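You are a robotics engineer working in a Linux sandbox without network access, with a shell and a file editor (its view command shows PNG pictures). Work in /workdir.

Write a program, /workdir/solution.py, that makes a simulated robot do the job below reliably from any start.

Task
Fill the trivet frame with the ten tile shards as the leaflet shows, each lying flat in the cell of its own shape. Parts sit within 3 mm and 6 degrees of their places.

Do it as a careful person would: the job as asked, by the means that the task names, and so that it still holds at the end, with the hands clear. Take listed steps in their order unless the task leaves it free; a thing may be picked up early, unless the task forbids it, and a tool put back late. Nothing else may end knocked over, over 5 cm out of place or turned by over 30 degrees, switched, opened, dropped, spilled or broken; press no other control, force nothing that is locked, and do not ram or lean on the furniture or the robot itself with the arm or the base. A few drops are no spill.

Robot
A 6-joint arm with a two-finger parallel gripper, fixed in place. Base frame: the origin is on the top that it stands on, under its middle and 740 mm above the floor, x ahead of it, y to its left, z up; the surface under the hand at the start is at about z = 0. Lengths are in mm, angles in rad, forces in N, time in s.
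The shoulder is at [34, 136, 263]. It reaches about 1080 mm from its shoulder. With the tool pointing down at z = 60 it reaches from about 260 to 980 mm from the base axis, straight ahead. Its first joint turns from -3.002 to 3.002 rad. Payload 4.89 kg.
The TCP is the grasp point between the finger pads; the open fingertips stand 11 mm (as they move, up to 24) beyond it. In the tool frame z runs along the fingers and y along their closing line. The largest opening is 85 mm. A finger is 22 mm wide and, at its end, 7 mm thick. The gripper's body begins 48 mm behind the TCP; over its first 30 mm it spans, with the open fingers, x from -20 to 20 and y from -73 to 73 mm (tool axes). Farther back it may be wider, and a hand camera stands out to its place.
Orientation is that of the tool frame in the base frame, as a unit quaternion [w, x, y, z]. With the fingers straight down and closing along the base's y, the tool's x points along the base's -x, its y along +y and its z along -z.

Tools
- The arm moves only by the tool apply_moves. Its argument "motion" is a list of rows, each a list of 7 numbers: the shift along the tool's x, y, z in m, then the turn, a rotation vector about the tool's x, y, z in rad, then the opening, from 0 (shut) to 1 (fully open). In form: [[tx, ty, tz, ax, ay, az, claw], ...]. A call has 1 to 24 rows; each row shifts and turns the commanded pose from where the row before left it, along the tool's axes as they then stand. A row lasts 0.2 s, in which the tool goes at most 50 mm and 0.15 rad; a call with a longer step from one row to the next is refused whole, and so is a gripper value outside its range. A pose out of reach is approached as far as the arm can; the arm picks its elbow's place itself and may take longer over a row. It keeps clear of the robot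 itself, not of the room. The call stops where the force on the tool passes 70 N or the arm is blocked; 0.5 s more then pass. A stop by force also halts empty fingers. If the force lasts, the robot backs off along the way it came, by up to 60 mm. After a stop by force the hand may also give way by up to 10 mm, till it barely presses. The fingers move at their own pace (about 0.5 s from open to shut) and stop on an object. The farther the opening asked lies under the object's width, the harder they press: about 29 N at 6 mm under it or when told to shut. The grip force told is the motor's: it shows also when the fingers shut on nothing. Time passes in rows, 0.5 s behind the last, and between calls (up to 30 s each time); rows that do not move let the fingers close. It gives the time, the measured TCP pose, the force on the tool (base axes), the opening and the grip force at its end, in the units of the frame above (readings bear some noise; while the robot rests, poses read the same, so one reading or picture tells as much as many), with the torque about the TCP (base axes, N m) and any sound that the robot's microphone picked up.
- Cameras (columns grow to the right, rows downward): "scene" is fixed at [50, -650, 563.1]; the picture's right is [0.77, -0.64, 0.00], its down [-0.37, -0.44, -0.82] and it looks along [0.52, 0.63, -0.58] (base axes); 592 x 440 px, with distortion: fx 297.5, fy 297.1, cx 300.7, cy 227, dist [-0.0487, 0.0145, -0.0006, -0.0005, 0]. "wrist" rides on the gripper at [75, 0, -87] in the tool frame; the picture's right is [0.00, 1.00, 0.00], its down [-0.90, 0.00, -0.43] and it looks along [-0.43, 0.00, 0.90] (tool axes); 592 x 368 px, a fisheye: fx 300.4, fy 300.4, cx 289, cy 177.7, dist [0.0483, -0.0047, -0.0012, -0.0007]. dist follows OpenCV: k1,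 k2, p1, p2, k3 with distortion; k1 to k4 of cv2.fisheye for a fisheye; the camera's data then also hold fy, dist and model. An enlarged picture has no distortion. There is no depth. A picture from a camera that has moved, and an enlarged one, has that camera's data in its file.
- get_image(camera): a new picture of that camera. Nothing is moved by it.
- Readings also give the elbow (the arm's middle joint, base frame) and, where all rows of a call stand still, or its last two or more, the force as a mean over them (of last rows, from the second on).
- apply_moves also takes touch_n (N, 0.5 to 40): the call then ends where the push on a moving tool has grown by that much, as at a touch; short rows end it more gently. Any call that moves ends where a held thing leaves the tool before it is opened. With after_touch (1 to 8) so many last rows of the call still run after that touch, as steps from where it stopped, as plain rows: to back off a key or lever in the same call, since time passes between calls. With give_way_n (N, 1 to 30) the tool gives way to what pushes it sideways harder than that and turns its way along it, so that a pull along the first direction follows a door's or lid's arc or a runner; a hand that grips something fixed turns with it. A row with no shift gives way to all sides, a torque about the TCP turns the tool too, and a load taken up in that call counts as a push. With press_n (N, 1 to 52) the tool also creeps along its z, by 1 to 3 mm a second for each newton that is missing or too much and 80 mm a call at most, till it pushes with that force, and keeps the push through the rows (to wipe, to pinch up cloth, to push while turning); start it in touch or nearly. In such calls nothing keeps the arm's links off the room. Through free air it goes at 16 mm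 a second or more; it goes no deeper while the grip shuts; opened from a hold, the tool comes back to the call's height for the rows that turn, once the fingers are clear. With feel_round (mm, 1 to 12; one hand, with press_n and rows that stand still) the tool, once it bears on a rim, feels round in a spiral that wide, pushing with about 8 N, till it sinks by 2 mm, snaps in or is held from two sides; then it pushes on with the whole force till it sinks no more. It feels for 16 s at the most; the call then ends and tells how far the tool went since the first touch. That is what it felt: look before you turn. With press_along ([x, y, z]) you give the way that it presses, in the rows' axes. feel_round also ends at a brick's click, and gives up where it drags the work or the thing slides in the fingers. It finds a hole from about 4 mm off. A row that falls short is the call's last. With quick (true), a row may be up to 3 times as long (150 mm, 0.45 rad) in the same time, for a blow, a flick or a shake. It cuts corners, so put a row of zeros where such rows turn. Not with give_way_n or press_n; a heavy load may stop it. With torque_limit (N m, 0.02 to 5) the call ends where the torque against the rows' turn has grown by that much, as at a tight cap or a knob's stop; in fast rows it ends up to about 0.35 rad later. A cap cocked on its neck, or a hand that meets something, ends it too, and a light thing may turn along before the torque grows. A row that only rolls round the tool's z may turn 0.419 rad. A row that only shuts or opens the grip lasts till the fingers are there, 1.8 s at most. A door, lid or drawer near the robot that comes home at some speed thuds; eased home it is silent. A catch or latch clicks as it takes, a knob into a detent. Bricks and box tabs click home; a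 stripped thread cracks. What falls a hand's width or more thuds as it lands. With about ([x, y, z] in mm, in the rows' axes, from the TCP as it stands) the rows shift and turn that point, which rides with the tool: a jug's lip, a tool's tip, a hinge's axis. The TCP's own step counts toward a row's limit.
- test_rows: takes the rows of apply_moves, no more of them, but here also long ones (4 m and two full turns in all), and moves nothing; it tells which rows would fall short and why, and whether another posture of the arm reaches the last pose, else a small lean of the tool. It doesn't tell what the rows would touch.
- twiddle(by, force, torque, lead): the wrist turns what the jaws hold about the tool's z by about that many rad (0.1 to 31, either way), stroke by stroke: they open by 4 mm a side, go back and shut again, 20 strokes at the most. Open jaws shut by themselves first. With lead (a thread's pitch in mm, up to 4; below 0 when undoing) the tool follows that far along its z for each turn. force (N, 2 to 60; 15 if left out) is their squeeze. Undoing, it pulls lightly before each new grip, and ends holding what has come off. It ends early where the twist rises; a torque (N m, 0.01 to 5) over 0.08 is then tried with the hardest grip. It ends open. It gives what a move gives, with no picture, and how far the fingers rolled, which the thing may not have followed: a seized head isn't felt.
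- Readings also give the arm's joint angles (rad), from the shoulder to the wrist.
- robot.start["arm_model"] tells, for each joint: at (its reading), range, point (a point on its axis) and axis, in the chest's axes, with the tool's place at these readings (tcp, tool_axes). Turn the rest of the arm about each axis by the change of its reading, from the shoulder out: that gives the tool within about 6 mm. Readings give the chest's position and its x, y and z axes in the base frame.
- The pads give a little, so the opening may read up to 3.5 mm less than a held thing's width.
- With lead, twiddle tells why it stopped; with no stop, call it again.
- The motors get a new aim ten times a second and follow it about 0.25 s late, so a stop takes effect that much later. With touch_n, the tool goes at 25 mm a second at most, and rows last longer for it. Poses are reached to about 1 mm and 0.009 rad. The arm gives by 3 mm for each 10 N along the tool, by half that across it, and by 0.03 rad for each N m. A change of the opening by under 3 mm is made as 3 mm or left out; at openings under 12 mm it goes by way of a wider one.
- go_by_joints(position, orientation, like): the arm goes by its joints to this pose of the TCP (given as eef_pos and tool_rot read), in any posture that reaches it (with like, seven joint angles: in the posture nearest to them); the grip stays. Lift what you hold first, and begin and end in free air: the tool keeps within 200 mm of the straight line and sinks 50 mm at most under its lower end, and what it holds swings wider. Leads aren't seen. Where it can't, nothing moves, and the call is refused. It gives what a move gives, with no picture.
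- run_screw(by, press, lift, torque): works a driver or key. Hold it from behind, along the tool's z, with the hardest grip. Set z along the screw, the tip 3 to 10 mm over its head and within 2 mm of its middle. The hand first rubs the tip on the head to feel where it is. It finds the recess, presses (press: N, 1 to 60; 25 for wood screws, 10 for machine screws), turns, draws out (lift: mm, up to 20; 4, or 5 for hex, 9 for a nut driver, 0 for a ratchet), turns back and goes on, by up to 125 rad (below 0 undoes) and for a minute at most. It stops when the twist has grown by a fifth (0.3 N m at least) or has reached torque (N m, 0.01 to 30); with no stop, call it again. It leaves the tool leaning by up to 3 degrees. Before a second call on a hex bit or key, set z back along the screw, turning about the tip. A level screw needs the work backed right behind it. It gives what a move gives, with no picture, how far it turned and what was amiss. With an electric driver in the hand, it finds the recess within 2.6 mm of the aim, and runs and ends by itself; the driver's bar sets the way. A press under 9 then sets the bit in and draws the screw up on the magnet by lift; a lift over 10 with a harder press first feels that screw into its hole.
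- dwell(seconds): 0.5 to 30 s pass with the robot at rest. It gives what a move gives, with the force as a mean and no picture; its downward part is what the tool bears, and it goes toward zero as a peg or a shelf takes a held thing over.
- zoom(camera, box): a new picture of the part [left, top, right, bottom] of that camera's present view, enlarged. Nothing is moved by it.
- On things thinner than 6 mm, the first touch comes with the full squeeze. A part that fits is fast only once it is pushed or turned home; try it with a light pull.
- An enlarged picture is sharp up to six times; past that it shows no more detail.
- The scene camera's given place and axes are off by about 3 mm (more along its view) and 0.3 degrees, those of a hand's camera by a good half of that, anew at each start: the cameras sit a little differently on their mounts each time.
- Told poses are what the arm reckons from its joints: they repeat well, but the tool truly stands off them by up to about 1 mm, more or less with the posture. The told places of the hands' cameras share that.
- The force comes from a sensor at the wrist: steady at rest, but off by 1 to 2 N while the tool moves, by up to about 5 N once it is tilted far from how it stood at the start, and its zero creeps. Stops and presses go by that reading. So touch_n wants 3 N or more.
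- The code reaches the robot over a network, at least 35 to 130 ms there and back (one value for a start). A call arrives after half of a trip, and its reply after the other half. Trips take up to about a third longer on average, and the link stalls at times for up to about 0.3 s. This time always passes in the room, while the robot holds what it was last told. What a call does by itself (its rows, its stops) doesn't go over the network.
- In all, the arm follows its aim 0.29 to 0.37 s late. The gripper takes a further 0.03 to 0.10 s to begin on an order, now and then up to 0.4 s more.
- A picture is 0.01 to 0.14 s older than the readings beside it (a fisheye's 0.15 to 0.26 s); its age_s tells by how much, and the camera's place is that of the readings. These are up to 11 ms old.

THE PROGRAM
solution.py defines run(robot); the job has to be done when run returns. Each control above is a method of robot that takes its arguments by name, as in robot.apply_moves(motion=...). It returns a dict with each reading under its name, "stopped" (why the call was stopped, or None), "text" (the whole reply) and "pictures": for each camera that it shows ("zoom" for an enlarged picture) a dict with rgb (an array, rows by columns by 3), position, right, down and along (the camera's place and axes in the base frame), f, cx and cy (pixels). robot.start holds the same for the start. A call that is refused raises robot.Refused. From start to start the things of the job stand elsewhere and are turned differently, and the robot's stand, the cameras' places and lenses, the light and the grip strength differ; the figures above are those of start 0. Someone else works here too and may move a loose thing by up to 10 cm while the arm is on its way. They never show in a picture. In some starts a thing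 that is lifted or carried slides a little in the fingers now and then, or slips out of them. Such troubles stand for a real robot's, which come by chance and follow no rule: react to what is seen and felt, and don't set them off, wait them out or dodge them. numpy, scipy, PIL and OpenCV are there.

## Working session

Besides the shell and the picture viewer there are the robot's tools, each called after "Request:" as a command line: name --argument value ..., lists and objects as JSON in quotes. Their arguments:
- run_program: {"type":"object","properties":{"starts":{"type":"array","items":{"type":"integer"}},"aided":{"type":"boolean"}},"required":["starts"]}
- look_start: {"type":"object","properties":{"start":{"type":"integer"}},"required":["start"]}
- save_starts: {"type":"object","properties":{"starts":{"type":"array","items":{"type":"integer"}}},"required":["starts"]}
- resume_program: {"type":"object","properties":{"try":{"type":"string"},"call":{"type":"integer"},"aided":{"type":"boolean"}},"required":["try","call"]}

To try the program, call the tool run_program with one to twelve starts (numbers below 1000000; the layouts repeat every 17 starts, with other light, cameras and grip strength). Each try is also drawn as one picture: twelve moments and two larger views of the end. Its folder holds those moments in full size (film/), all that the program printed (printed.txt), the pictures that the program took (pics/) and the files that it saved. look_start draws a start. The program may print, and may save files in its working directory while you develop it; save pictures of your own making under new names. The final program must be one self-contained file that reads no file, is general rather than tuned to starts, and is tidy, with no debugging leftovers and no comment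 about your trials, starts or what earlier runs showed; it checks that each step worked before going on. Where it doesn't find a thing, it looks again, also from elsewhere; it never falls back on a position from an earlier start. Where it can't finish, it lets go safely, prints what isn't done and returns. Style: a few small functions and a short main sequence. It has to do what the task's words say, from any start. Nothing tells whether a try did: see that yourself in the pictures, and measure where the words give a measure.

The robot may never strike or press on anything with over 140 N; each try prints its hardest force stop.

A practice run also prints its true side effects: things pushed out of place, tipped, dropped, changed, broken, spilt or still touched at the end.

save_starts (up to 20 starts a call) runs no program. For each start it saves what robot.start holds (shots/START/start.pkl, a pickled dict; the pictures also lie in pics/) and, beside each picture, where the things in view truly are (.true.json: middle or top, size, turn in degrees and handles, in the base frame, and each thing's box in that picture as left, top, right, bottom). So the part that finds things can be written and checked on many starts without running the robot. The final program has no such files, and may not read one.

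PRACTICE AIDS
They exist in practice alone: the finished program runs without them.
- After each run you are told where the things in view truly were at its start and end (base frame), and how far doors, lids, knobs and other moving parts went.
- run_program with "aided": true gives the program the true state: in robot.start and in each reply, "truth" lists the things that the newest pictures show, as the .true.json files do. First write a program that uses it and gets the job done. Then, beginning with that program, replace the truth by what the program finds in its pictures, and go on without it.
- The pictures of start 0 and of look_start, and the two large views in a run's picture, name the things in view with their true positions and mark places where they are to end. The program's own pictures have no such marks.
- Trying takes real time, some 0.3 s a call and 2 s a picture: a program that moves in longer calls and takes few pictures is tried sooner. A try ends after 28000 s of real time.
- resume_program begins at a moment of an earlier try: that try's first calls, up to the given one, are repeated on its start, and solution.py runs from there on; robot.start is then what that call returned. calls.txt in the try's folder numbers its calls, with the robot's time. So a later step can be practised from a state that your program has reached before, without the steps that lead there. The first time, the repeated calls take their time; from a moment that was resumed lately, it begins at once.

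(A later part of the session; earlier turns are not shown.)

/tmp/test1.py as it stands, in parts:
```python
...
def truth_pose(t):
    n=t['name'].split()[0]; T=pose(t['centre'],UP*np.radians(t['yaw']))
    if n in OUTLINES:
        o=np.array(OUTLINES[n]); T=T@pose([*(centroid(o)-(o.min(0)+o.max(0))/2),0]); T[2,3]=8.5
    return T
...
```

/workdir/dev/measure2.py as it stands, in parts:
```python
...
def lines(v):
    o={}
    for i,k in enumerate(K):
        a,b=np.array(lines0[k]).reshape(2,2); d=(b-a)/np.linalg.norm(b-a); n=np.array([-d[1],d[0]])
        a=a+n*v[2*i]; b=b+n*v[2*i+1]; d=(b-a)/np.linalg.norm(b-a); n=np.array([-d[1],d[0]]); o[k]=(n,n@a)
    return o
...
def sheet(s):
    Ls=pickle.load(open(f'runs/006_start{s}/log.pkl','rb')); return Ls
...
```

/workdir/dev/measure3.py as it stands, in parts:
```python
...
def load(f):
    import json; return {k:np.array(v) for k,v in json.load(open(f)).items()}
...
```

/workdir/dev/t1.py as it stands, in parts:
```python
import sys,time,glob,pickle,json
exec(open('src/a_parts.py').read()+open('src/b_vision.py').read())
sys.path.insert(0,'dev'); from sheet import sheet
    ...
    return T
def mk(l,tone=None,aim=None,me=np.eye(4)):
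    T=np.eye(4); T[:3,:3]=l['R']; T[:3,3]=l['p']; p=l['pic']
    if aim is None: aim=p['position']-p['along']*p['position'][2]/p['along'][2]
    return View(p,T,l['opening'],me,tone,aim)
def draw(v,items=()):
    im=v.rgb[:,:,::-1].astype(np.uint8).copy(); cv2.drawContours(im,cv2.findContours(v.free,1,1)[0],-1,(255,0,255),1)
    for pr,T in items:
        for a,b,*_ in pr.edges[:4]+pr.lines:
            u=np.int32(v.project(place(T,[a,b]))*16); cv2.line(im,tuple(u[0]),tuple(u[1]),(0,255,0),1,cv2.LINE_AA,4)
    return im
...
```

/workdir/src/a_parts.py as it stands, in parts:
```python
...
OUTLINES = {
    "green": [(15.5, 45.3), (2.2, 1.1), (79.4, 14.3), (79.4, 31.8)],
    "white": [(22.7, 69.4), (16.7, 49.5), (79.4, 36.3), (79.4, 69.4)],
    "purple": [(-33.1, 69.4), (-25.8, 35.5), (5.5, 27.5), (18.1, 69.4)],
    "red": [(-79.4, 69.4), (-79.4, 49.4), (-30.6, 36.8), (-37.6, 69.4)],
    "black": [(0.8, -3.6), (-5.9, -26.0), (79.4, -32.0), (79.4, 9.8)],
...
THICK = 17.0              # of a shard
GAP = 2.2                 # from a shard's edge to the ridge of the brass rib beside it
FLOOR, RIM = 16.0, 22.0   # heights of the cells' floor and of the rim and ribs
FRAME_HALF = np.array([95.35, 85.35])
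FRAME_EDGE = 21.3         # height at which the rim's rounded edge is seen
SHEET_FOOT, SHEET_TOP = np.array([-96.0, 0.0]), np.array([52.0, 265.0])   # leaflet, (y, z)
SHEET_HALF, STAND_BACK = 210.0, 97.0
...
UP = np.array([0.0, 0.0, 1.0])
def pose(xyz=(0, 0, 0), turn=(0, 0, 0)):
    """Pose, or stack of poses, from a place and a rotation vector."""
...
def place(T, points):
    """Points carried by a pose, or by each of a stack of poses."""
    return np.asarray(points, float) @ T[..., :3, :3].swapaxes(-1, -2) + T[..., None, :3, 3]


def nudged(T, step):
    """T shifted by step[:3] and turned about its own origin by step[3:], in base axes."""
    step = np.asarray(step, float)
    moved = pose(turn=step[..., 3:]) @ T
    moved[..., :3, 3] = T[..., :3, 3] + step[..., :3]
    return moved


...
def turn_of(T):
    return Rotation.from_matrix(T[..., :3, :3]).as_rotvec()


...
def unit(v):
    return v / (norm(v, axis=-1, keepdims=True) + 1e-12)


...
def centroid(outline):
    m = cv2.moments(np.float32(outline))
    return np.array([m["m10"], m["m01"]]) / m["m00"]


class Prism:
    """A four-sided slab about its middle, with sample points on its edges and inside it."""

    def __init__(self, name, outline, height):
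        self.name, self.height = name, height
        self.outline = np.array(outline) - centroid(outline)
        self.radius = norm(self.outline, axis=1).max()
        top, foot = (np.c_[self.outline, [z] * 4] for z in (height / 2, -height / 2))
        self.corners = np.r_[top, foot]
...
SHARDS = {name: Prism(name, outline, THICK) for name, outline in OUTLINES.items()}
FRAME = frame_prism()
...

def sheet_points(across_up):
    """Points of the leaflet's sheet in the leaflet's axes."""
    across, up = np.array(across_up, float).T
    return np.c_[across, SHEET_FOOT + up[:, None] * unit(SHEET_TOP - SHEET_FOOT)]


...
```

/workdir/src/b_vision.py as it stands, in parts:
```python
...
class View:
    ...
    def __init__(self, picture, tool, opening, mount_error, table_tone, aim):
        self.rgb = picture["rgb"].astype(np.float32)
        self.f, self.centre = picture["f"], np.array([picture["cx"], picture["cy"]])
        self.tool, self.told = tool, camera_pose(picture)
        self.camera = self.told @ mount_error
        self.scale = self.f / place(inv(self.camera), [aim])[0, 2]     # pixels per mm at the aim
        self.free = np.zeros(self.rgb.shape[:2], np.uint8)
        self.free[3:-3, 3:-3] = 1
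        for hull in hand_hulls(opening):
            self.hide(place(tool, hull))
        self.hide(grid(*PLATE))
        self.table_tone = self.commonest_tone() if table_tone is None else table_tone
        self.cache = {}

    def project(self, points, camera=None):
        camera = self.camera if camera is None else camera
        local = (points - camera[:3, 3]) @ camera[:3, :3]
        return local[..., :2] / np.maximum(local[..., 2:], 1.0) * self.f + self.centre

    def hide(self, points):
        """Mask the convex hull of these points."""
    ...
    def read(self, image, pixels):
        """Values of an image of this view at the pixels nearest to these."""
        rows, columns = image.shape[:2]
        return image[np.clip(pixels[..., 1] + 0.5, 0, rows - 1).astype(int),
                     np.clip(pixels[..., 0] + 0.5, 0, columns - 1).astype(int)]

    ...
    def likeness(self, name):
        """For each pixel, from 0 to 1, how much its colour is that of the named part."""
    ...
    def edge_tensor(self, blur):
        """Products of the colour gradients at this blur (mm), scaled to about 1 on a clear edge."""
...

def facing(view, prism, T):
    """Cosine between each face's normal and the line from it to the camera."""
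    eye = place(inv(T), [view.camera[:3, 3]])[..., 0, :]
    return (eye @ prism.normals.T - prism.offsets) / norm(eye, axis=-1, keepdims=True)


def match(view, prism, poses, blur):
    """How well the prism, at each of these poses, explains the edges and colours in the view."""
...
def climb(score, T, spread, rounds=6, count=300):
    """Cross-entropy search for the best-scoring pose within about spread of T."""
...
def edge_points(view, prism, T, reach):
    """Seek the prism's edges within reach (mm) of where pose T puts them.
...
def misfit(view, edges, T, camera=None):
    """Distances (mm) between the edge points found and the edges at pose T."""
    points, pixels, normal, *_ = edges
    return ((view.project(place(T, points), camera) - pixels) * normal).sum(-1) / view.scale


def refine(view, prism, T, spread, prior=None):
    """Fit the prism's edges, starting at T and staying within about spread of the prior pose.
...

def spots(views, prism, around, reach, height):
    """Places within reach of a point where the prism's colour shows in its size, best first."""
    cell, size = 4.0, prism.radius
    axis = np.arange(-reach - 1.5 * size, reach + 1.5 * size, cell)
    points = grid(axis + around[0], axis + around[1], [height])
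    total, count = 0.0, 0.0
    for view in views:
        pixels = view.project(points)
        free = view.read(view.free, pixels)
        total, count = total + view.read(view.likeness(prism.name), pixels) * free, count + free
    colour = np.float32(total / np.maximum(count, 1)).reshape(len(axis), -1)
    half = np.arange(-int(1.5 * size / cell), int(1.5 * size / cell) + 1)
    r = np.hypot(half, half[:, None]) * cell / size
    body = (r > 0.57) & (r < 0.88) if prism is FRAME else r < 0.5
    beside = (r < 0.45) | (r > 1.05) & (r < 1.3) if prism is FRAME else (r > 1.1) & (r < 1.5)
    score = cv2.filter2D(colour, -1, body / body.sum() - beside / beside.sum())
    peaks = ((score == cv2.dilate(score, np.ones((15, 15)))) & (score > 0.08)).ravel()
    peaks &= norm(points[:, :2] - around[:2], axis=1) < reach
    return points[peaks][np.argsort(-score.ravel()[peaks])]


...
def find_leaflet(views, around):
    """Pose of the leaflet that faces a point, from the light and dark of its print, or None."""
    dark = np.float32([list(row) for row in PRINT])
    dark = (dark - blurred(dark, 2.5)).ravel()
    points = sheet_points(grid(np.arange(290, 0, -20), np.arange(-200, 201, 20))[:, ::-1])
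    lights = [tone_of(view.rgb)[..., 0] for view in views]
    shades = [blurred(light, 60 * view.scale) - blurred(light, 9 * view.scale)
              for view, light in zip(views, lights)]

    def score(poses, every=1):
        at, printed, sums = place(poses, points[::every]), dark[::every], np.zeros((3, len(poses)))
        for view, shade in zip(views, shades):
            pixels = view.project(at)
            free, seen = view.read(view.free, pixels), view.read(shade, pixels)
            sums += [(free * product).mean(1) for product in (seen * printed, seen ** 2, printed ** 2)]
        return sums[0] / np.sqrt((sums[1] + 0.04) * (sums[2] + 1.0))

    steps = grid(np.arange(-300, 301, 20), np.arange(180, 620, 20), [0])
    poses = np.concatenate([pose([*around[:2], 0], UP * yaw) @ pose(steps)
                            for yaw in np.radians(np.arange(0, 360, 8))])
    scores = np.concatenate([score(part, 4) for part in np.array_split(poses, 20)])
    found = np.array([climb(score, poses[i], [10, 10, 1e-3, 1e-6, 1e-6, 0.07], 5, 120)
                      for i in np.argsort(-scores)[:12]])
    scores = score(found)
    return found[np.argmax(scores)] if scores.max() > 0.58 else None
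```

View /workdir/view/a.png

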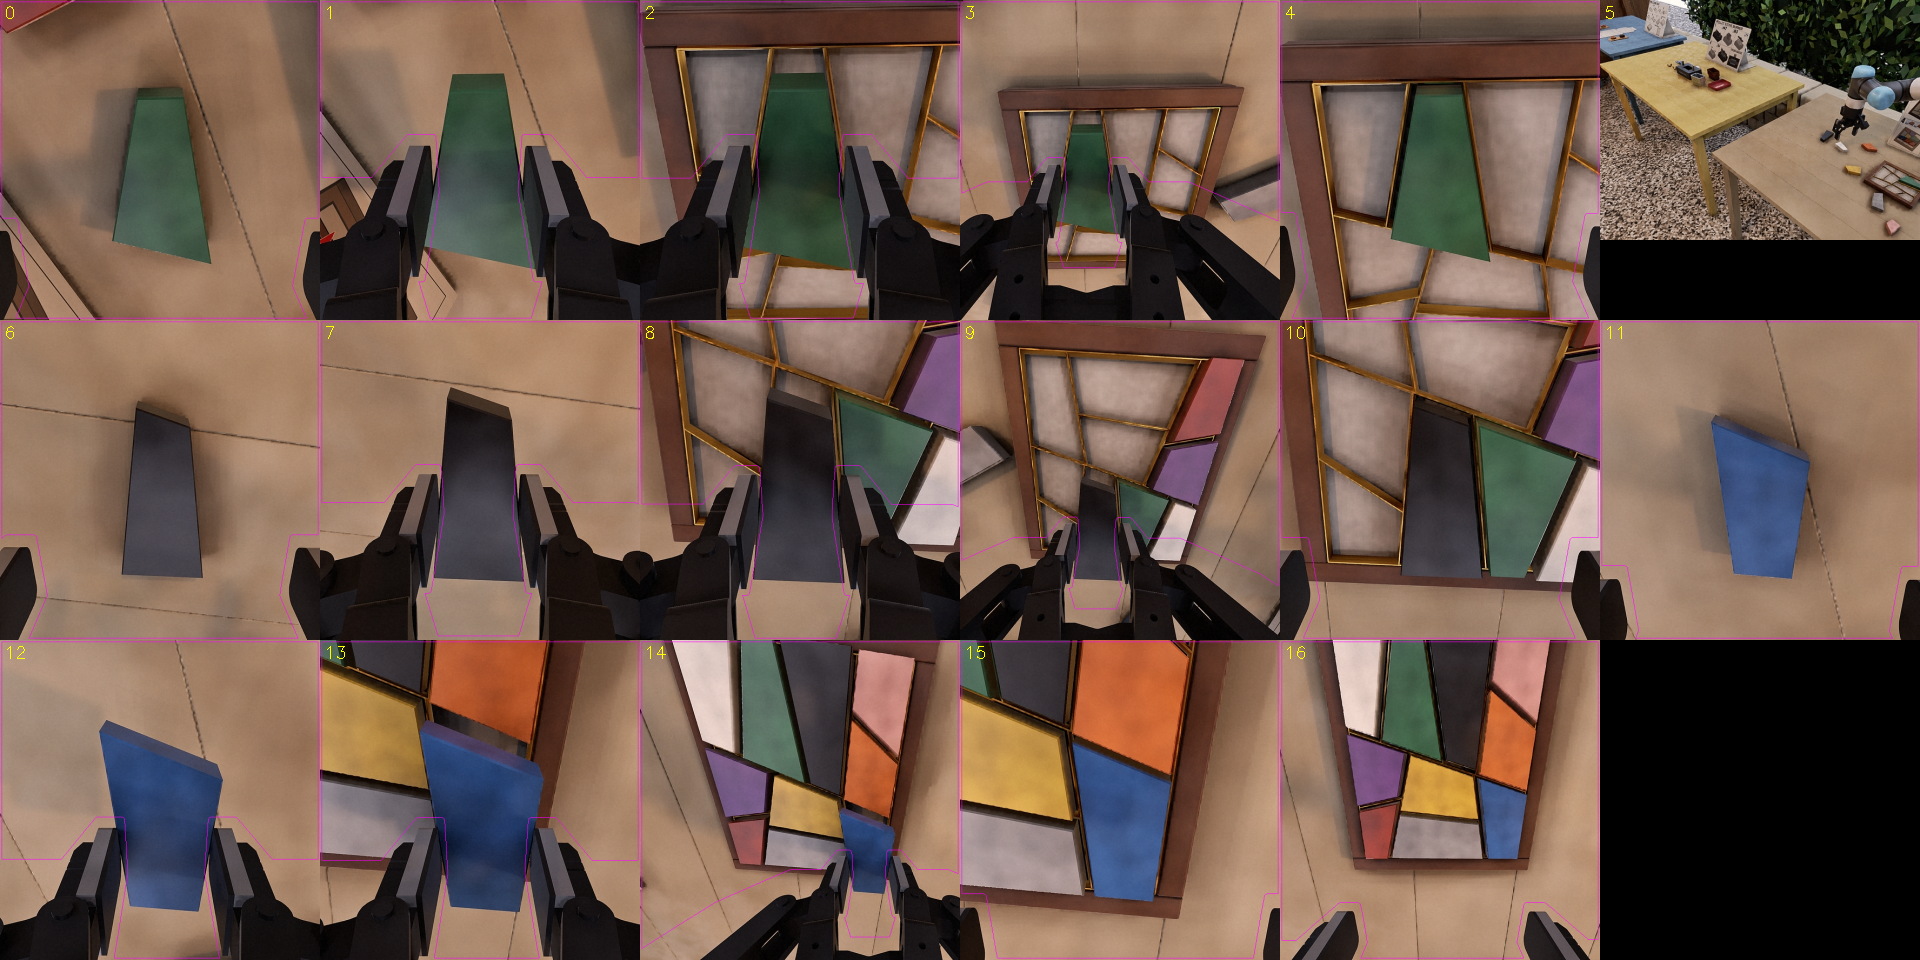

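```bash
cd /workdir
python3 - <<'E'
s=open('src/b_vision.py').read()
s=s.replace("""        self.camera = self.told @ mount_error
""","""        self.camera = self.corrected(mount_error)
""")
s=s.replace('''    def project(self, points, camera=None):''','''    def corrected(self, mount_error):
        """The camera's pose, given its shift and turn on the mount in the tool's axes."""
        return nudged(self.told, (mount_error.reshape(2, 3) @ self.tool[:3, :3].T).ravel())

    def project(self, points, camera=None):''')
s=s.replace('''def spots(views''','''def fit(view, prism, guess, spread):
    """The prism's pose within about spread of a guess, and how well the picture supports it."""
    spread = np.array(spread)
    rough = climb(lambda poses: match(view, prism, poses, 1.6), guess, spread, 4, 200)
    rough = climb(lambda poses: match(view, prism, poses, 0.7), rough, spread / 3, 4, 200)
    fits = [refine(view, prism, start, spread, guess) for start in (guess, rough)]
    return max(fits, key=lambda found: found[1] + match(view, prism, found[0][None], 0.7)[0])


def calibrate(views, frame):
    """The camera's error on its mount, and the frame's pose, that agree best with views from all round."""
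    spread = np.array([2, 2, 2, 0.006, 0.006, 0.006, 20, 20, 0.6, 0.002, 0.002, 0.2])
    unknown = np.zeros(12)

    def residuals(x, edges):
        misses = [misfit(view, found, nudged(frame, x[6:]), view.corrected(x[:6])) * found[3] / 0.4
                  for view, found in zip(views, edges)]
        return np.r_[np.arcsinh(np.concatenate(misses)) / 2, x / spread]

    starts = [fit(view, FRAME, frame, [4, 4, 1.5, 0.005, 0.005, 0.03])[0] for view in views]
    for _ in range(3):
        edges = [edge_points(view, FRAME, T, 1.2) for view, T in zip(views, starts)]
        unknown = least_squares(residuals, unknown, x_scale=spread, args=(edges,)).x
        for view in views:
            view.camera = view.corrected(unknown[:6])
        starts = [nudged(frame, unknown[6:])] * len(views)
    return unknown[:6], starts[0]


def spots(views''')
open('src/b_vision.py','w').write(s)
s=open('dev/t1.py').read().replace("me=np.eye(4)","me=np.zeros(6)")
open('dev/t1.py','w').write(s)
E
cat > /tmp/l.py <<'E'
exec(open('dev/t1.py').read().split("if __name__")[0]); exec(open('src/c_arm.py').read()); exec(open('dev/test1.py').read().split('def shot')[0]); np.set_printoptions(precision=2)
L=[l for l in pickle.load(open('runs/008_start4/log.pkl','rb')) if l['tag']!='scene']
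tone=mk(L[0],aim=L[0]['aim']).table_tone
F=pose([530,-220,FRAME_EDGE/2],UP*np.pi)
V=[]
for l in L:
    if l['tag'] in('hoverframe','end'):
        v=mk(l,tone,l['aim']); V.append(v)
        if l['tag']!='end': v.hide(place(truth_pose([t for t in l['truth'] if t['name'].startswith(l['name'])][0])@pose([0,0,0]),SHARDS[l['name']].corners)+[0,0,45])
t0=time.time(); me,F=calibrate(V,F); print(me[:3],me[3:]*1000,F[:3,3],turn_of(F@pose(turn=UP*np.pi))*1000,time.time()-t0)
ims=[]
def err(T,G): return np.r_[(T-G)[:3,3],np.degrees(turn_of(T@inv(G)))]
rng=np.random.default_rng(0)
for l in L:
    if l['tag']=='end': continue
    n=l['name']; t=[t for t in l['truth'] if t['name'].startswith(n)][0]; G=truth_pose(t); G[2,3]=np.mean(t['foot_top_z'])
    v=mk(l,tone,l['aim'],me); t0=time.time()
    sp=[3,3,.7,.01,.01,.06] if l['tag'] in('pre','seated') else [2,2,1.5,.04,.04,.05]
    T,sup=fit(v,SHARDS[n],nudged(G,rng.normal(size=6)*sp*np.array([1,1,0.3,.3,.3,1])),sp)
    h=inv(v.tool)@T
    s=f"{n:7s}{l['tag']:11s}{err(T,G)} sup {sup:.2f} m {match(v,SHARDS[n],T[None],.7)[0]:.2f} t {time.time()-t0:.1f} "
    if l['tag'] in('lift','hover','hoverframe'): s+=f'hold {h[:3,3]} {np.degrees(turn_of(h@h0))}' if l['tag']!='lift' else f'hold {h[:3,3]}'
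    if l['tag']=='lift': h0=inv(h)
    if l['tag']=='hoverframe':
        v.hide(place(T,SHARDS[n].corners*1.05)); T2,s2=refine(v,FRAME,F,[1,1,.5,.001,.001,.005]); s+=f' F {err(T2,F)[[0,1,2,5]]} {s2:.2f} {match(v,FRAME,T2[None],.7)[0]:.2f}'
    print(s)
E
python3 /tmp/l.py
```

```text
[-1.84 -0.64  3.31] [-3.14  0.11 -2.76] [ 530.36 -220.59   10.96] [1.42 1.49 2.41] 3.81734299659729
green  pre        [ 1.36 -0.24 -1.05  0.25  0.42 -0.17] sup 0.97 m 0.95 t 0.2 
green  lift       [ 0.31 -0.44  0.04  0.19 -0.28  0.04] sup 1.00 m 0.84 t 0.2 hold [-9.41  0.49 27.86]
green  hover      [-1.66 -0.56  1.93  0.28  2.04 -0.64] sup 0.91 m 0.73 t 0.2 hold [-7.26  0.06 25.37] [0.15 2.23 0.85]
green  hoverframe [ 0.99 -0.5  -0.86  1.67  0.79  1.05] sup 0.83 m 0.70 t 0.2 hold [-9.92  0.17 28.16] [-1.26  1.02 -0.84] F [ 0.14  0.2  -0.13 -0.02] 0.96 0.61
green  seated     [-0.74 -0.18 -0.07 -0.09 -0.16 -0.09] sup 1.00 m 1.03 t 0.2 
white  pre        [ 0.35 -0.02  0.38  0.1  -0.04  0.47] sup 1.00 m 1.18 t 0.2 
white  lift       [-0.31  0.07 -0.01  1.33 -0.66  1.16] sup 1.00 m 0.63 t 0.2 hold [-9.19 -0.18 28.03]
white  hover      [ 1.04 -0.91  0.22 -0.81  0.35  0.5 ] sup 1.00 m 0.76 t 0.2 hold [-8.29  0.42 27.43] [0.86 0.11 0.56]
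white  hoverframe [ 2.97 -0.4   0.52  0.38  4.71 -0.89] sup 0.96 m 0.71 t 0.2 hold [-6.42 -0.29 27.11] [ 1.54 -4.35  1.99] F [ 0.08  0.2  -0.11 -0.06] 0.91 0.60
white  seated     [ 0.99 -0.81  0.5   0.08  0.03  0.46] sup 1.00 m 1.18 t 0.2 
purple pre        [ 0.99 -0.75 -0.44 -0.02  0.28 -0.12] sup 0.94 m 1.07 t 0.2 
purple lift       [ 0.08  0.19 -1.78 -0.   -0.61 -0.03] sup 1.00 m 0.89 t 0.2 hold [ 8.06 -1.05 29.03]
purple hover      [ 0.75 -0.35 -1.04  0.69 -0.84  0.13] sup 1.00 m 0.87 t 0.2 hold [ 8.16 -1.81 28.45] [-0.7  -1.12 -0.41]
purple hoverframe [ 0.76 -0.39 -1.22  0.62 -0.8   0.08] sup 0.94 m 0.79 t 0.2 hold [ 8.14 -1.85 28.63] [-0.62 -1.09 -0.36] F [-0.01 -0.06 -0.18  0.05] 0.97 0.66
purple seated     [ 0.13 -1.03  0.77  0.16 -0.41  0.2 ] sup 1.00 m 0.99 t 0.3 
red    pre        [ 0.52 -1.06 -1.16  0.44  0.21 -0.48] sup 0.79 m 0.88 t 0.2 
red    lift       [ 1.28 -1.01 -2.24 -1.79 -1.01 -0.03] sup 0.86 m 0.67 t 0.2 hold [ 6.24  0.97 30.34]
red    hover      [ 0.21 -0.37 -0.31  0.01 -0.01  0.19] sup 1.00 m 0.76 t 0.2 hold [ 7.66  0.43 27.99] [ 0.69  2.12 -0.18]
red    hoverframe [ 0.15 -0.37 -0.46  0.38 -0.14  0.13] sup 0.94 m 0.68 t 0.2 hold [ 7.71  0.41 28.14] [ 0.31  2.03 -0.12] F [ 0.16 -0.07  0.14  0.07] 0.98 0.57
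red    seated     [0.14 0.19 0.37 0.2  0.13 0.03] sup 0.54 m 0.98 t 0.2 
black  pre        [ 0.11 -0.63 -0.38 -0.45 -0.2   0.23] sup 0.99 m 0.82 t 0.2 
black  lift       [ 0.4   0.64  0.97  0.89 -0.11  0.1 ] sup 1.00 m 0.75 t 0.2 hold [-7.38 -0.16 27.21]
black  hover      [ 2.25 -0.57  1.05 -0.23 -1.    0.14] sup 1.00 m 0.74 t 0.2 hold [-6.54  0.48 26.42] [ 0.    0.06 -0.27]
black  hoverframe [ 0.44 -0.12 -0.84 -0.17 -0.68 -0.03] sup 0.54 m 0.67 t 0.2 hold [-8.33 -0.05 28.31] [ 0.07 -0.26 -0.1 ] F [-0.17  0.03 -0.13  0.09] 0.96 0.52
black  seated     [ 1.33  0.61  0.81 -0.16 -0.03  0.5 ] sup 0.92 m 0.99 t 0.2 
yellow pre        [ 0.79 -0.75 -0.    0.26 -0.53 -0.52] sup 0.76 m 1.14 t 0.2 
yellow lift       [ 0.48 -1.12 -0.58  0.8  -0.67 -0.45] sup 1.00 m 0.91 t 0.2 hold [ 7.81 -1.52 28.5 ]
yellow hover      [ 0.31 -1.28 -0.48  0.94  0.88  0.63] sup 1.00 m 0.87 t 0.2 hold [ 8.38 -0.81 28.12] [-0.91  0.17 -0.37]
yellow hoverframe [ 0.32 -1.35 -0.5   1.14  1.4   0.78] sup 1.00 m 0.89 t 0.2 hold [ 8.45 -0.83 28.14] [-1.46  0.08 -0.53] F [-0.07 -0.03 -0.33  0.  ] 1.00 0.58
yellow seated     [ 0.01 -0.65  0.94  0.37 -0.22 -0.12] sup 0.98 m 0.91 t 0.2 
grey   pre        [ 1.49 -0.92 -1.41  0.41  0.13 -0.4 ] sup 0.82 m 0.90 t 0.2 
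grey   lift       [ 0.15 -1.26 -0.55  0.59 -0.2  -0.37] sup 0.95 m 0.74 t 0.2 hold [ 6.24 -0.82 28.26]
grey   hover      [ 0.39 -0.51 -1.27  1.09  0.6   0.99] sup 0.89 m 0.75 t 0.2 hold [ 7.49 -1.04 28.97] [-0.01 -1.5  -0.53]
grey   hoverframe [ 0.56 -0.41 -1.72  1.51  0.5   0.88] sup 0.84 m 0.69 t 0.2 hold [ 7.38 -1.21 29.43] [ 0.07 -1.92 -0.42] F [ 0.01 -0.28  0.14  0.06] 0.97 0.48
grey   seated     [ 0.87  0.18  0.02 -0.13 -0.09 -1.02] sup 0.87 m 0.77 t 0.2 
pink   pre        [ 0.69 -0.87 -0.36  0.39 -0.09 -0.71] sup 0.90 m 1.06 t 0.2 
pink   lift       [-0.24 -0.73 -0.64  0.87 -1.47 -1.32] sup 1.00 m 0.57 t 0.2 hold [-6.74  2.09 28.2 ]
pink   hover      [ 0.73 -0.53 -1.23  0.81  0.9  -0.43] sup 1.00 m 0.63 t 0.2 hold [-8.05  1.7  28.76] [-2.44  1.86 -1.01]
pink   hoverframe [ 1.3  -0.73 -2.01  0.95  0.44  0.05] sup 1.00 m 0.59 t 0.2 hold [-8.62  1.52 29.54] [-2.58  1.4  -1.5 ] F [-0.01  0.97 -0.69 -0.08] 0.75 0.46
pink   seated     [-0.9  -0.73  0.56  0.06 -0.44  0.36] sup 1.00 m 1.09 t 0.2 
orange pre        [ 1.36 -0.69 -1.3   0.14  0.63  0.43] sup 0.97 m 1.07 t 0.2 
orange lift       [-0.96 -0.05  0.7   0.68  0.59 -0.11] sup 0.99 m 0.58 t 0.2 hold [-7.41 -1.01 26.29]
orange hover      [-0.34 -0.61 -0.48  0.34 -0.32  0.15] sup 1.00 m 0.72 t 0.2 hold [-8.47 -1.31 27.18] [ 0.06 -1.01  0.  ]
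orange hoverframe [-0.91 -0.22  0.34  0.16  0.59 -0.19] sup 0.83 m 0.61 t 0.2 hold [-7.89 -0.93 26.36] [ 0.28 -0.1   0.34] F [ 0.12  0.65 -0.51 -0.05] 0.85 0.47
orange seated     [ 0.59 -0.83  0.17  0.11 -0.38  0.03] sup 0.96 m 1.09 t 0.2 
blue   pre        [ 0.5  -0.44 -1.52 -0.08  0.36 -0.29] sup 1.00 m 1.07 t 0.2 
blue   lift       [ 0.4  -0.54 -1.59  0.12 -0.1  -0.17] sup 1.00 m 0.98 t 0.2 hold [ 7.   -1.52 29.68]
blue   hover      [ 0.5  -0.97 -0.05  0.92  0.39  0.05] sup 1.00 m 0.74 t 0.2 hold [ 7.97 -1.45 28.53] [-0.26  0.37 -0.31]
blue   hoverframe [ 1.47 -0.91 -0.92  0.68  0.98  0.18] sup 0.83 m 0.71 t 0.2 hold [ 7.   -1.48 29.39] [-0.08  0.98 -0.45] F [ 0.42  0.25 -0.82 -0.03] 0.95 0.46
blue   seated     [ 0.06 -0.5  -0.67  0.02 -0.11 -0.22] sup 0.99 m 0.94 t 0.2 
```

```bash
cd /workdir && cat > dev/show.py <<'E'
def overlay(v,pr,T,k=3,reach=.9,pad=12):
    u=v.project(place(T,pr.corners)); lo=np.maximum(u.min(0)-pad,0).astype(int); hi=np.minimum(u.max(0)+pad,592).astype(int)
    c=(lo+hi)//2; h=int((hi-lo).max()/2); lo=c-h
    k=900/(2*h); M=np.array([[k,0,-lo[0]*k],[0,k,-lo[1]*k]])
    im=cv2.warpAffine(np.uint8(255*(v.rgb[:,:,::-1]/255)**.7),M,(900,900),flags=cv2.INTER_CUBIC)
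    e=edge_points(v,pr,T,reach)
    for p,q,w in zip(v.project(place(T,e[0])),e[1],e[3]):
        cv2.circle(im,tuple(np.int32((p-lo)*k*16)),24,(0,255,0),-1,cv2.LINE_AA,4)
        if w>0: cv2.circle(im,tuple(np.int32((q-lo)*k*16)),24,(0,0,255),-1,cv2.LINE_AA,4)
    return im
E
cat > /tmp/l2.py <<'E'
src=open('/tmp/l.py').read().split("ims=[]")[0]; exec(src); exec(open('dev/show.py').read())
ims=[]
for l in L:
    if (l['name'],l['tag']) in [('green','hover'),('white','hover'),('black','hover'),('red','lift'),('yellow','pre'),('grey','pre')]:
        n=l['name']; t=[t for t in l['truth'] if t['name'].startswith(n)][0]; G=truth_pose(t); G[2,3]=np.mean(t['foot_top_z'])
        v=mk(l,tone,l['aim'],me); T,sup=fit(v,SHARDS[n],G,[2,2,.3,.005,.005,.05]); print(n,sup,v.scale); ims.append(overlay(v,SHARDS[n],T))
sheet(ims,'view/a.png',3,660)
E
python3 /tmp/l2.py
```

```text
[-1.84 -0.64  3.31] [-3.14  0.11 -2.76] [ 530.36 -220.59   10.96] [1.42 1.49 2.41] 3.924875259399414
green 0.8047385620915033 4.9761178068725185
white 1.0 5.634093803455705
red 0.9642857142857143 6.331629407453569
black 0.75 4.295965421214419
yellow 1.0 4.432027318302185
grey 0.7717391304347826 3.991494030872425
```

View /workdir/view/a.png

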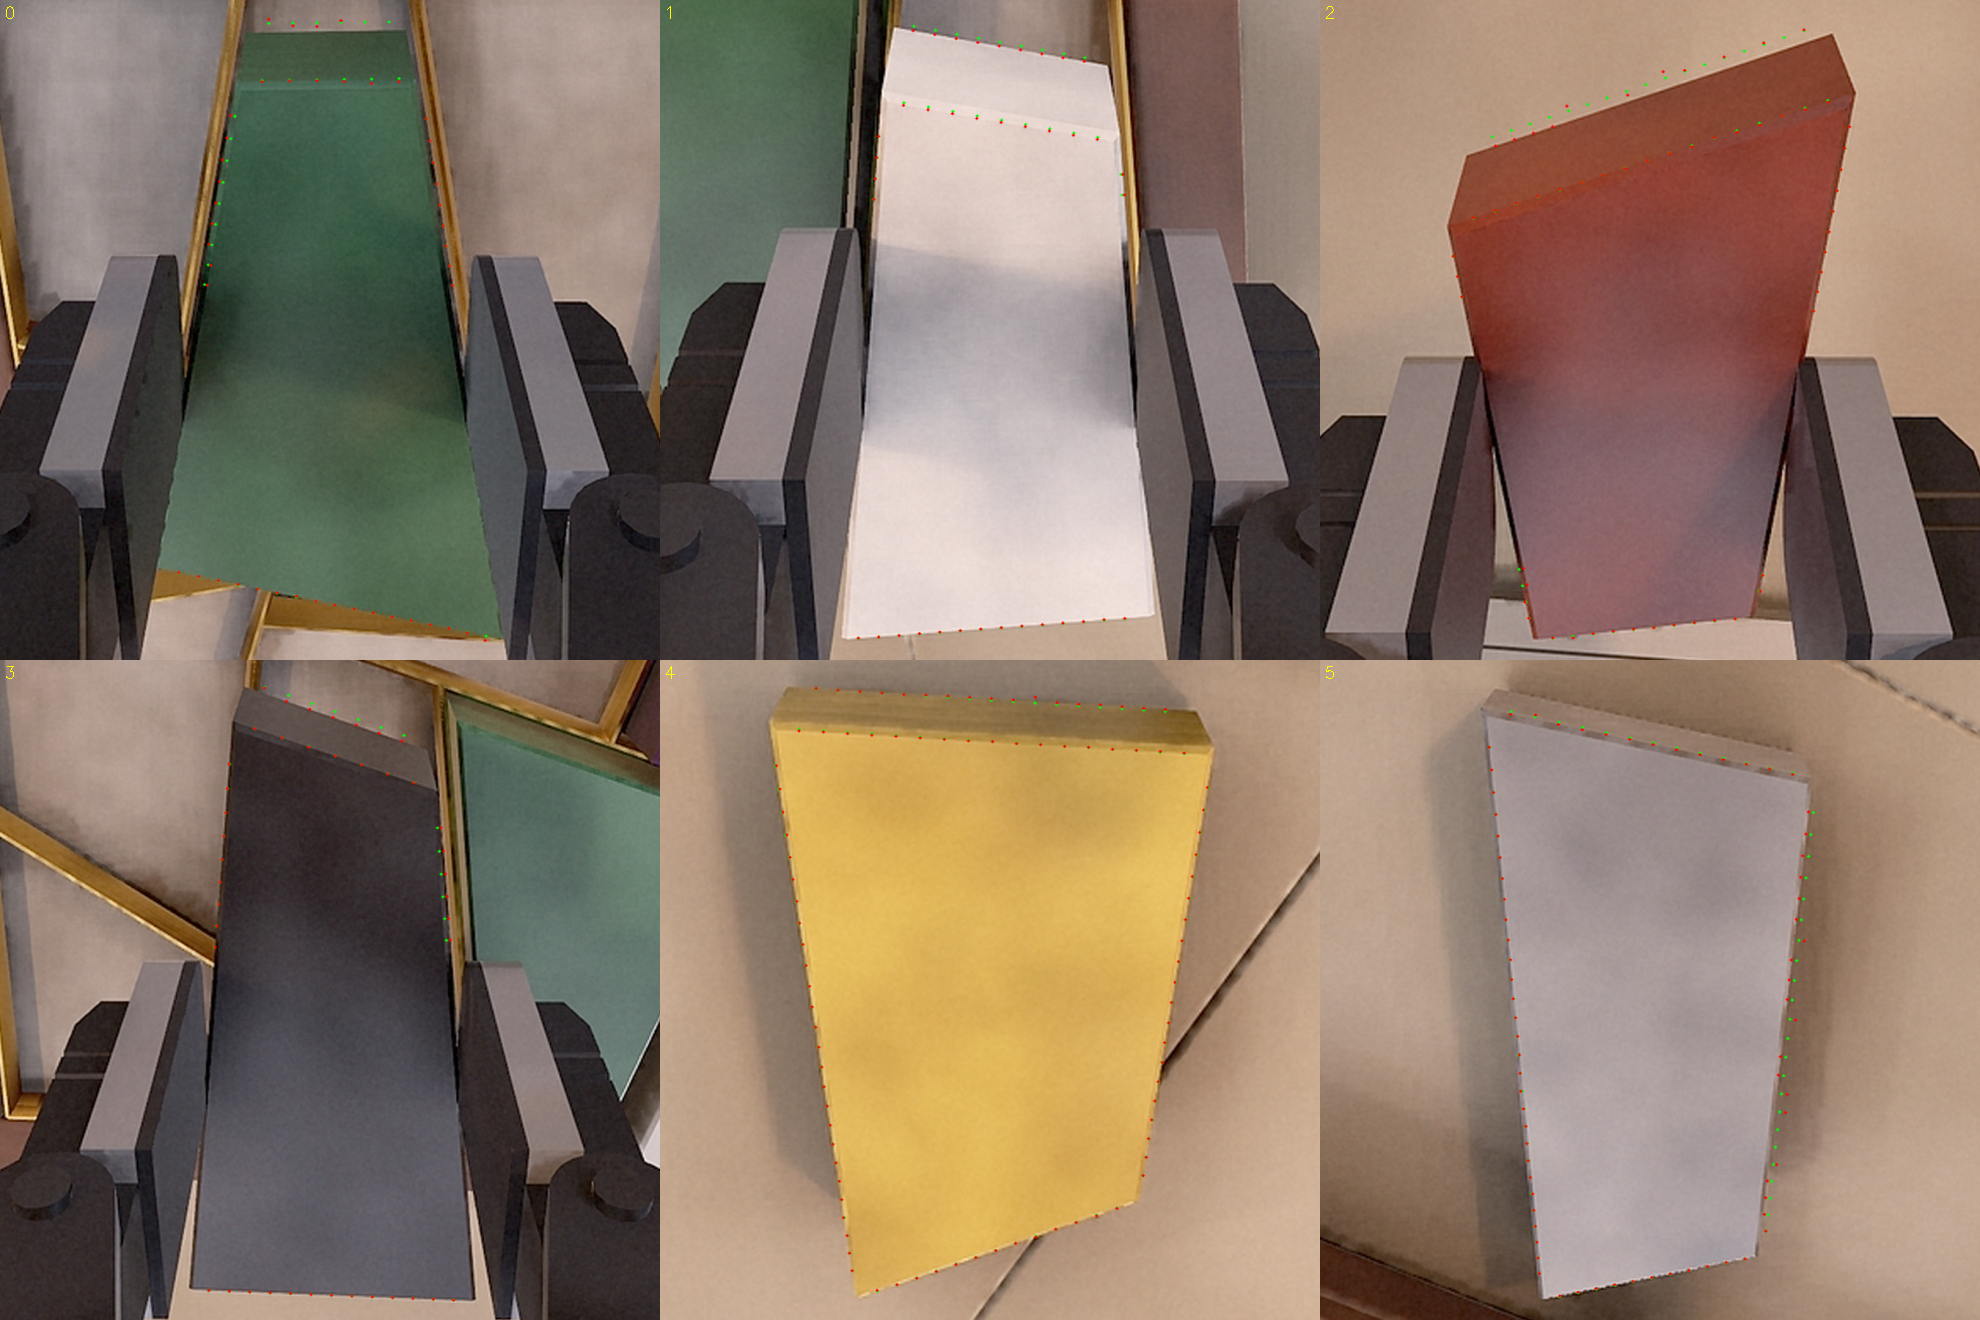

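```bash
cd /workdir && cat dev/measure2.py | head -60; python3 - <<'E'
import pickle
L=pickle.load(open('runs/003_start2/log.pkl','rb'))
print([(l['tag'],l['p'].round().tolist(),round(l['pic']['f'])) for l in L][:22])
E
```

```text
import sys; sys.path.insert(0,'dev')
from measure import *
lines0=dict(main=[21,71.4,-21.8,-71.4],lu=[-81.4,47.6,7,24.8],rp=[-35.8,71.4,-27.8,34.2],gy=[-38.8,36.4,-45.4,-33.6],ll=[-81.4,-41.2,-8.6,-26.4],
 wg=[14.2,47.8,81.6,33.6],gb=[-.6,-1.6,81.6,12.4],rl=[-8.8,-28,81.6,-34.4],op=[49.4,-32.2,24,-71.4],N=[-81.6,71.6,81.6,71.6],S=[-81.6,-71.6,81.6,-71.6],W=[-81.6,-71.6,-81.6,71.6],E=[81.6,-71.6,81.6,71.6])
cells=dict(red='W lu rp N',purple='rp lu main N',white='main wg E N',green='main gb E wg',grey='W ll gy lu',yellow='gy ll main lu',black='main rl E gb',blue='W S main ll',orange='main S op rl',pink='op S E rl')
K=list(lines0); N=list(cells)
def lines(v):
    o={}
    for i,k in enumerate(K):
        a,b=np.array(lines0[k]).reshape(2,2); d=(b-a)/np.linalg.norm(b-a); n=np.array([-d[1],d[0]])
        a=a+n*v[2*i]; b=b+n*v[2*i+1]; d=(b-a)/np.linalg.norm(b-a); n=np.array([-d[1],d[0]]); o[k]=(n,n@a)
    return o
def poly(ls,name,g):
    l=[ls[k] for k in cells[name].split()]
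    def cut(l): return np.array([np.linalg.solve([l[i-1][0],l[i][0]],[l[i-1][1],l[i][1]]) for i in range(4)])
    c=cut(l).mean(0); return cut([(n,d+g*np.sign(n@c-d)) for n,d in l])
T={t['name'].split()[0]:t for t in L[0]['truth']}
y=np.r_[np.zeros(26),2.2,0,np.zeros(40)]
ctr={n:(lambda q:(q.max(0)+q.min(0))/2)(poly(lines(y),n,2.2)) for n in N}
def world(y,n,ls):
    p=y[28+4*N.index(n):][:4]; q=poly(ls,n,y[26])-ctr[n]
    return np.c_[q,np.zeros(4)]@Rz(np.radians(T[n]['yaw'])+p[2]/50).T+[T[n]['centre'][0]+p[0],T[n]['centre'][1]+p[1],x[8]-5+y[27]+p[3]]
for R in (9,5,3,2.5):
    ob=[]; ls=lines(y)
    for n in N:
        C=world(y,n,ls)
        for l in L:
            if l['tag']!=n: continue
            for i in range(4):
                a,b=C[i],C[(i+1)%4]; out=np.cross(b-a,[0,0,1]); out/=np.linalg.norm(out)
                if out@(l['pic']['position']-a)<0: ob.append((n,l['pic'],i,*edge(l['pic'],x,a,b,R,14)))
    def res(y):
        ls=lines(y); Cs={n:world(y,n,ls) for n in N}
        return np.r_[np.concatenate([((proj(p,x,Cs[n][i]+(Cs[n][(i+1)%4]-Cs[n][i])*t_)-u)@nr) for n,p,i,t_,u,nr in ob]),y[:18]*3,y[18:26]*30,y[31::4]*5]
    r=least_squares(res,y,loss='soft_l1',f_scale=.5,max_nfev=15); y=r.x
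    print(r.fun.std(),np.median(abs(r.fun)))
np.set_printoptions(precision=2,suppress=True,linewidth=150)
print(y[:28]); print(y[28:].reshape(-1,4))
ls=lines(y)
for n in N: q=poly(ls,n,y[26]); print(f"    '{n}':",[tuple(map(float,v)) for v in np.round(q,1)],np.ptp(q,axis=0),T[n]['size'][:2])
for n in N: print(n,np.round(poly(ls,n,0),1).tolist())
# base plate and leaflet from the survey pictures
def sheet(s):
    Ls=pickle.load(open(f'runs/006_start{s}/log.pkl','rb')); return Ls
d=pickle.load(open('shots/0/start.pkl','rb'))
import json
p=json.load(open('runs/002_start0/pics/001_zoom.json')); p={k:np.array(v) for k,v in p.items()}
def ray(p,u): return p['along']+p['right']*(u[0]-p['cx'])/p['f']+p['down']*(u[1]-p['cy'])/p['f']
for u,z in (((45/1.5,30/1.5),265),((841/1.5,65/1.5),265),((4/1.5,587/1.5),2),((778/1.5,648/1.5),2)):
    r=ray(p,u); P=p['position']+r*(z-p['position'][2])/r[2]; print(Rz(np.radians(50))@(P-[835,104,0]))
[('wide', [464.0, -294.0, 320.0], 300), ('wide', [464.0, -294.0, 320.0], 156), ('frame', [444.0, -316.0, 212.0], 652), ('frame', [488.0, -267.0, 170.0], 532), ('frame', [498.0, -255.0, 123.0], 409), ('frame', [486.0, -316.0, 211.0], 652), ('frame', [438.0, -268.0, 170.0], 534), ('frame', [428.0, -257.0, 123.0], 418), ('frame', [486.0, -272.0, 211.0], 652), ('frame', [439.0, -320.0, 170.0], 534), ('frame', [428.0, -331.0, 124.0], 419), ('frame', [451.0, -266.0, 211.0], 652), ('frame', [479.0, -327.0, 170.0], 534), ('frame', [486.0, -340.0, 123.0], 414), ('red', [432.0, -152.0, 103.0], 1035), ('red', [383.0, -140.0, 101.0], 1052), ('red', [386.0, -131.0, 101.0], 1059), ('purple', [617.0, -517.0, 102.0], 1034), ('purple', [574.0, -489.0, 102.0], 1065), ('purple', [581.0, -482.0, 101.0], 1065), ('white', [686.0, -250.0, 102.0], 1036), ('white', [638.0, -238.0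, 102.0], 1052)]
```

```bash
cd /workdir && cp -r src /tmp/src_v1 && python3 - <<'E'
s=open('src/a_parts.py').read()
a=s.index("class Prism"); b=s.index("def sheet_points")
s=s[:a]+'''class Slab:
    """A four-sided slab with a chamfer round its top, about its middle."""

    def __init__(self, name, outline, height, chamfer):
        self.name = name
        foot = np.c_[outline - centroid(outline), [-height / 2] * 4]
        self.radius = norm(foot[:, :2], axis=1).max()
        sides = unit(np.cross(np.roll(foot, -1, 0) - foot, UP))
        mitres = sides + np.roll(sides, 1, 0)
        shoulder = foot + UP * (height - chamfer)
        top = foot + UP * height - 2 * chamfer * mitres / (mitres ** 2).sum(1, keepdims=True)
        self.corners = np.r_[shoulder, foot]
        self.normals = np.r_[sides, unit(sides + UP), [UP, -UP]]
        self.offsets = (np.r_[self.corners, top] @ self.normals.T).max(0)
        self.inner = np.r_[top, (top + np.roll(top, 1, 0)) / 2, top / 2] * [0.8, 0.8, 1]
        self.marks = np.zeros((0, 8))
        for i, j in zip(range(4), (1, 2, 3, 0)):
            self.mark(top[i], top[j], 4 + i, 8)
            self.mark(shoulder[i], shoulder[j], i, 4 + i)
            self.mark(foot[i], foot[j], i, 9)
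            self.mark(foot[j], shoulder[j], i, j)

    def mark(self, a, b, *faces):
        """Add sample points on an edge, with its direction and the two faces that meet at it."""
        count = int(np.sqrt(norm(b - a) * 50 / self.radius))
        marks = [[*a + (b - a) * (k + 0.5) / count, *unit(b - a), *faces] for k in range(count)]
        self.marks = np.r_[self.marks, marks]

    def distance(self, T, points):
        """How far points lie outside the slab at pose T; never more than they truly do."""
        return ((points - T[:3, 3]) @ T[:3, :3] @ self.normals.T - self.offsets).max(-1)


def frame_slab():
    """The frame as a slab whose colour shows on the rim and whose ribs show as lines."""
    signs = np.array([(-1, -1), (1, -1), (1, 1), (-1, 1)])
    frame = Slab("frame", signs * FRAME_HALF, RIM, FRAME_CHAMFER)
    rim = np.c_[signs * (FRAME_HALF - 7), [RIM / 2] * 4]
    frame.inner = np.concatenate([rim + (np.roll(rim, 1, 0) - rim) * t for t in np.arange(0, 1, 0.2)])
    for outline in OUTLINES.values():
        cell = np.c_[outline, [RIM / 2 - 1] * 4]
        for a, b in zip(cell, np.roll(cell, -1, 0)):
            out = GAP * unit(np.cross(b - a, UP))
            frame.mark(a + out, b + out, 8, 8)
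    return frame


FRAME = frame_slab()
SHARDS = {name: Slab(name, outline, THICK, CHAMFER) for name, outline in OUTLINES.items()}
SEATS = {name: pose([*centroid(outline), FLOOR + THICK / 2 - RIM / 2]) for name, outline in OUTLINES.items()}


'''+s[b:]
s=s.replace("FRAME_HALF = np.array([95.35, 85.35])\nFRAME_EDGE = 21.3         # height at which the rim's rounded edge is seen\n","FRAME_HALF = np.array([96.0, 86.0])\nCHAMFER, FRAME_CHAMFER = 1.0, 1.2\n")
open('src/a_parts.py','w').write(s)
s=open('src/b_vision.py').read()
a=s.index("def facing"); b=s.index("def spots")
s=s[:a]+'''def edge_strengths(view, slab, poses, blur):
    """For the slab's edge samples at each pose: how clearly they show, and how clearly they should.

    Also gives their pixels and the edges' normals in the picture.
    """
    eye = place(inv(poses), view.camera[None, :3, 3])[:, 0]
    faces = slab.marks[:, 6:].astype(int)
    shown = (eye @ slab.normals.T > slab.offsets)[:, faces].sum(-1)
    weight = np.array([0, 1, 0.35])[shown]
    pixels = view.project(place(poses, slab.marks[:, :3]))
    along = unit(view.project(place(poses, slab.marks[:, :3] + slab.marks[:, 3:6])) - pixels)
    c, s = along[..., 0], along[..., 1]
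    xx, xy, yy = np.moveaxis(cv2.remap(view.edge_tensor(blur), np.float32(pixels), None, cv2.INTER_LINEAR), -1, 0)
    across = abs(xx * s * s - 2 * xy * s * c + yy * c * c)
    strength = np.maximum(np.sqrt(across) - np.sqrt(abs(xx + yy - across)), 0)
    return np.where(view.read(view.free, pixels), strength, 0.3), weight, pixels, np.stack([-s, c], -1)


def match(view, slab, poses, blur):
    """How well the slab, at each of these poses, explains the edges and colours in the view."""
    def colour(at):
        return np.where(view.read(view.free, at), view.read(view.likeness(slab.name), at), 0.3)

    strength, weight, pixels, normal = edge_strengths(view, slab, poses, blur)
    outward = np.sign(((pixels - view.project(poses[:, None, :3, 3])) * normal).sum(-1, keepdims=True))
    spill = np.average(colour(pixels + normal * outward * 3 * view.scale), 1, (weight == 1) + 1e-6)
    fill = colour(view.project(place(poses, slab.inner))).mean(1)
    return np.average(strength, 1, weight + 1e-6) + 0.4 * min(blur, 1) * (fill - spill)


def climb(score, T, spread, rounds=6, count=200):
    """Cross-entropy search for the best pose within about spread of T; score also gets the progress."""
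    random = np.random.default_rng(0)
    mean, shape, best = np.zeros(6), np.eye(6), np.zeros(6)
    for done in np.linspace(0, 1, rounds):
        steps = np.r_[[best], random.multivariate_normal(mean, shape, count)]
        scores = score(nudged(T, steps * spread), done) - PRIOR * (steps ** 2).sum(1)
        elite = steps[np.argsort(-scores)[:count // 8]]
        best, mean, shape = elite[0], elite.mean(0), 0.7 * np.cov(elite.T) + 0.4 * shape
    return nudged(T, best * spread)


PRIOR = 0.005
def fit(view, slab, guess, spread):
    """The slab's pose within about spread of a guess, and the share of its outline that shows there."""
    def score(poses, done):
        return match(view, slab, poses, 1.5 if done < 0.15 else 0.7 if done < 0.4 else 0.3)

    T = climb(score, guess, spread, 18)
    strength, weight, pixels, _ = edge_strengths(view, slab, T[None], 0.3)
    counted = (weight == 1) & (view.read(view.free, pixels) > 0)
    return T, (strength[counted] > 0.25).sum() / max(counted.sum(), 12)


def calibrate(views, frame):
    """The camera's error on its mount, and the frame's pose, that agree best with views from all round."""
    spread = np.array([2, 2, 2, 0.006, 0.006, 0.006, 20, 20, 0.6, 0.002, 0.002, 0.2])
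    corners = FRAME.corners[:4]

    def residuals(x):
        misses = [(view.project(place(nudged(frame, x[6:]), corners), view.corrected(x[:6])) - pixels) / view.scale
                  for view, pixels in zip(views, seen)]
        return np.r_[np.arcsinh(np.ravel(misses) / 0.2), x / spread]

    seen = [view.project(place(fit(view, FRAME, frame, [4, 4, 3, 0.01, 0.01, 0.03])[0], corners)) for view in views]
    result = least_squares(residuals, np.zeros(12), x_scale=spread)
    print(np.sinh(result.fun[:-12]).std()*.2)
    return result.x[:6], nudged(frame, result.x[6:])


'''+s[b:]
s=s.replace("prism","slab").replace("lambda P: match(view, slab, P, 0.8)","lambda poses, _: match(view, slab, poses, 0.7)").replace("climb(score, poses[i]","climb(lambda near, _: score(near), poses[i]")
open('src/b_vision.py','w').write(s)
s=open('dev/t1.py').read()
s=s.replace("for a,b,*_ in pr.edges[:4]+pr.lines:","for a,b in zip(pr.corners[:4],np.roll(pr.corners[:4],1,0)):").replace("FRAME_EDGE","RIM")
open('dev/t1.py','w').write(s)
E
cat > dev/show.py <<'E'
def overlay(v,pr,T,pad=12):
    u=v.project(place(T,pr.corners)); lo=np.maximum(u.min(0)-pad,0).astype(int); hi=np.minimum(u.max(0)+pad,592).astype(int)
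    c=(lo+hi)//2; h=int((hi-lo).max()/2); lo=c-h
    k=900/(2*h); M=np.array([[k,0,-lo[0]*k],[0,k,-lo[1]*k]])
    im=cv2.warpAffine(np.uint8(255*(v.rgb[:,:,::-1]/255)**.7),M,(900,900),flags=cv2.INTER_CUBIC)
    s,w,px,_=edge_strengths(v,pr,T[None],.3)
    for p,a,b,f in zip(px[0],s[0],w[0],v.read(v.free,px[0])):
        if b>0 and f: cv2.circle(im,tuple(np.int32((p-lo)*k*16)),28,(0,255,0) if a>.25 else (0,0,255),-1,cv2.LINE_AA,4)
    return im
def err(T,G): return np.r_[(T-G)[:3,3],np.degrees(turn_of(T@inv(G)))]
E
cat > /tmp/l.py <<'E'
exec(open('dev/t1.py').read().split("if __name__")[0]); exec(open('src/c_arm.py').read()); exec(open('dev/test1.py').read().split('def shot')[0]); np.set_printoptions(precision=2); exec(open('dev/show.py').read())
L=pickle.load(open('runs/003_start2/log.pkl','rb'))
tone=mk(L[0]).table_tone
F=pose([464,-293,11],UP*np.radians(179))
V=[mk(l,tone,F[:3,3]+UP*11) for l in L if l['tag']=='frame']
for ch in (.8,1.2,1.6,2):
    FRAME_CHAMFER=ch; FRAME=frame_slab(); t0=time.time()
    me,F1=calibrate(V,F); print(ch,me[:3],me[3:]*1000,F1[:3,3],turn_of(F1@inv(F))*1000,time.time()-t0,np.mean([match(v,FRAME,fit(v,FRAME,F1,[3,3,2,.005,.005,.01])[0][None],.3) for v in V]))
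ims=[overlay(v,FRAME,fit(v,FRAME,F1,[3,3,2,.005,.005,.01])[0]) for v in V[:3]]
sheet(ims,'view/a.png',3,660)
E
python3 /tmp/l.py
```

```text
0.9295262817254795
0.8 [-0.13  0.27  0.43] [ 1.72 -6.69 -7.72] [ 464.13 -293.4    11.54] [ 0.07 -0.56  6.8 ] 4.595371723175049 0.630022281072524
0.8607031362746969
1.2 [-0.26 -0.74 -0.2 ] [-2.18 -5.8  -6.33] [ 464.05 -293.42   12.08] [-0.81 -0.52  4.3 ] 2.459376811981201 0.6317669369996056
0.7042688750177284
1.6 [-0.55 -0.69 -0.31] [-2.27 -4.49 -5.89] [ 464.05 -293.5    12.22] [-0.02 -0.09  3.67] 2.374671459197998 0.6314462335891451
0.739756905734938
2 [-0.86 -0.45  0.14] [-1.76 -3.81 -5.55] [ 464.14 -293.48   12.08] [0.37 0.6  3.41] 2.3314907550811768 0.6256738740532127
```

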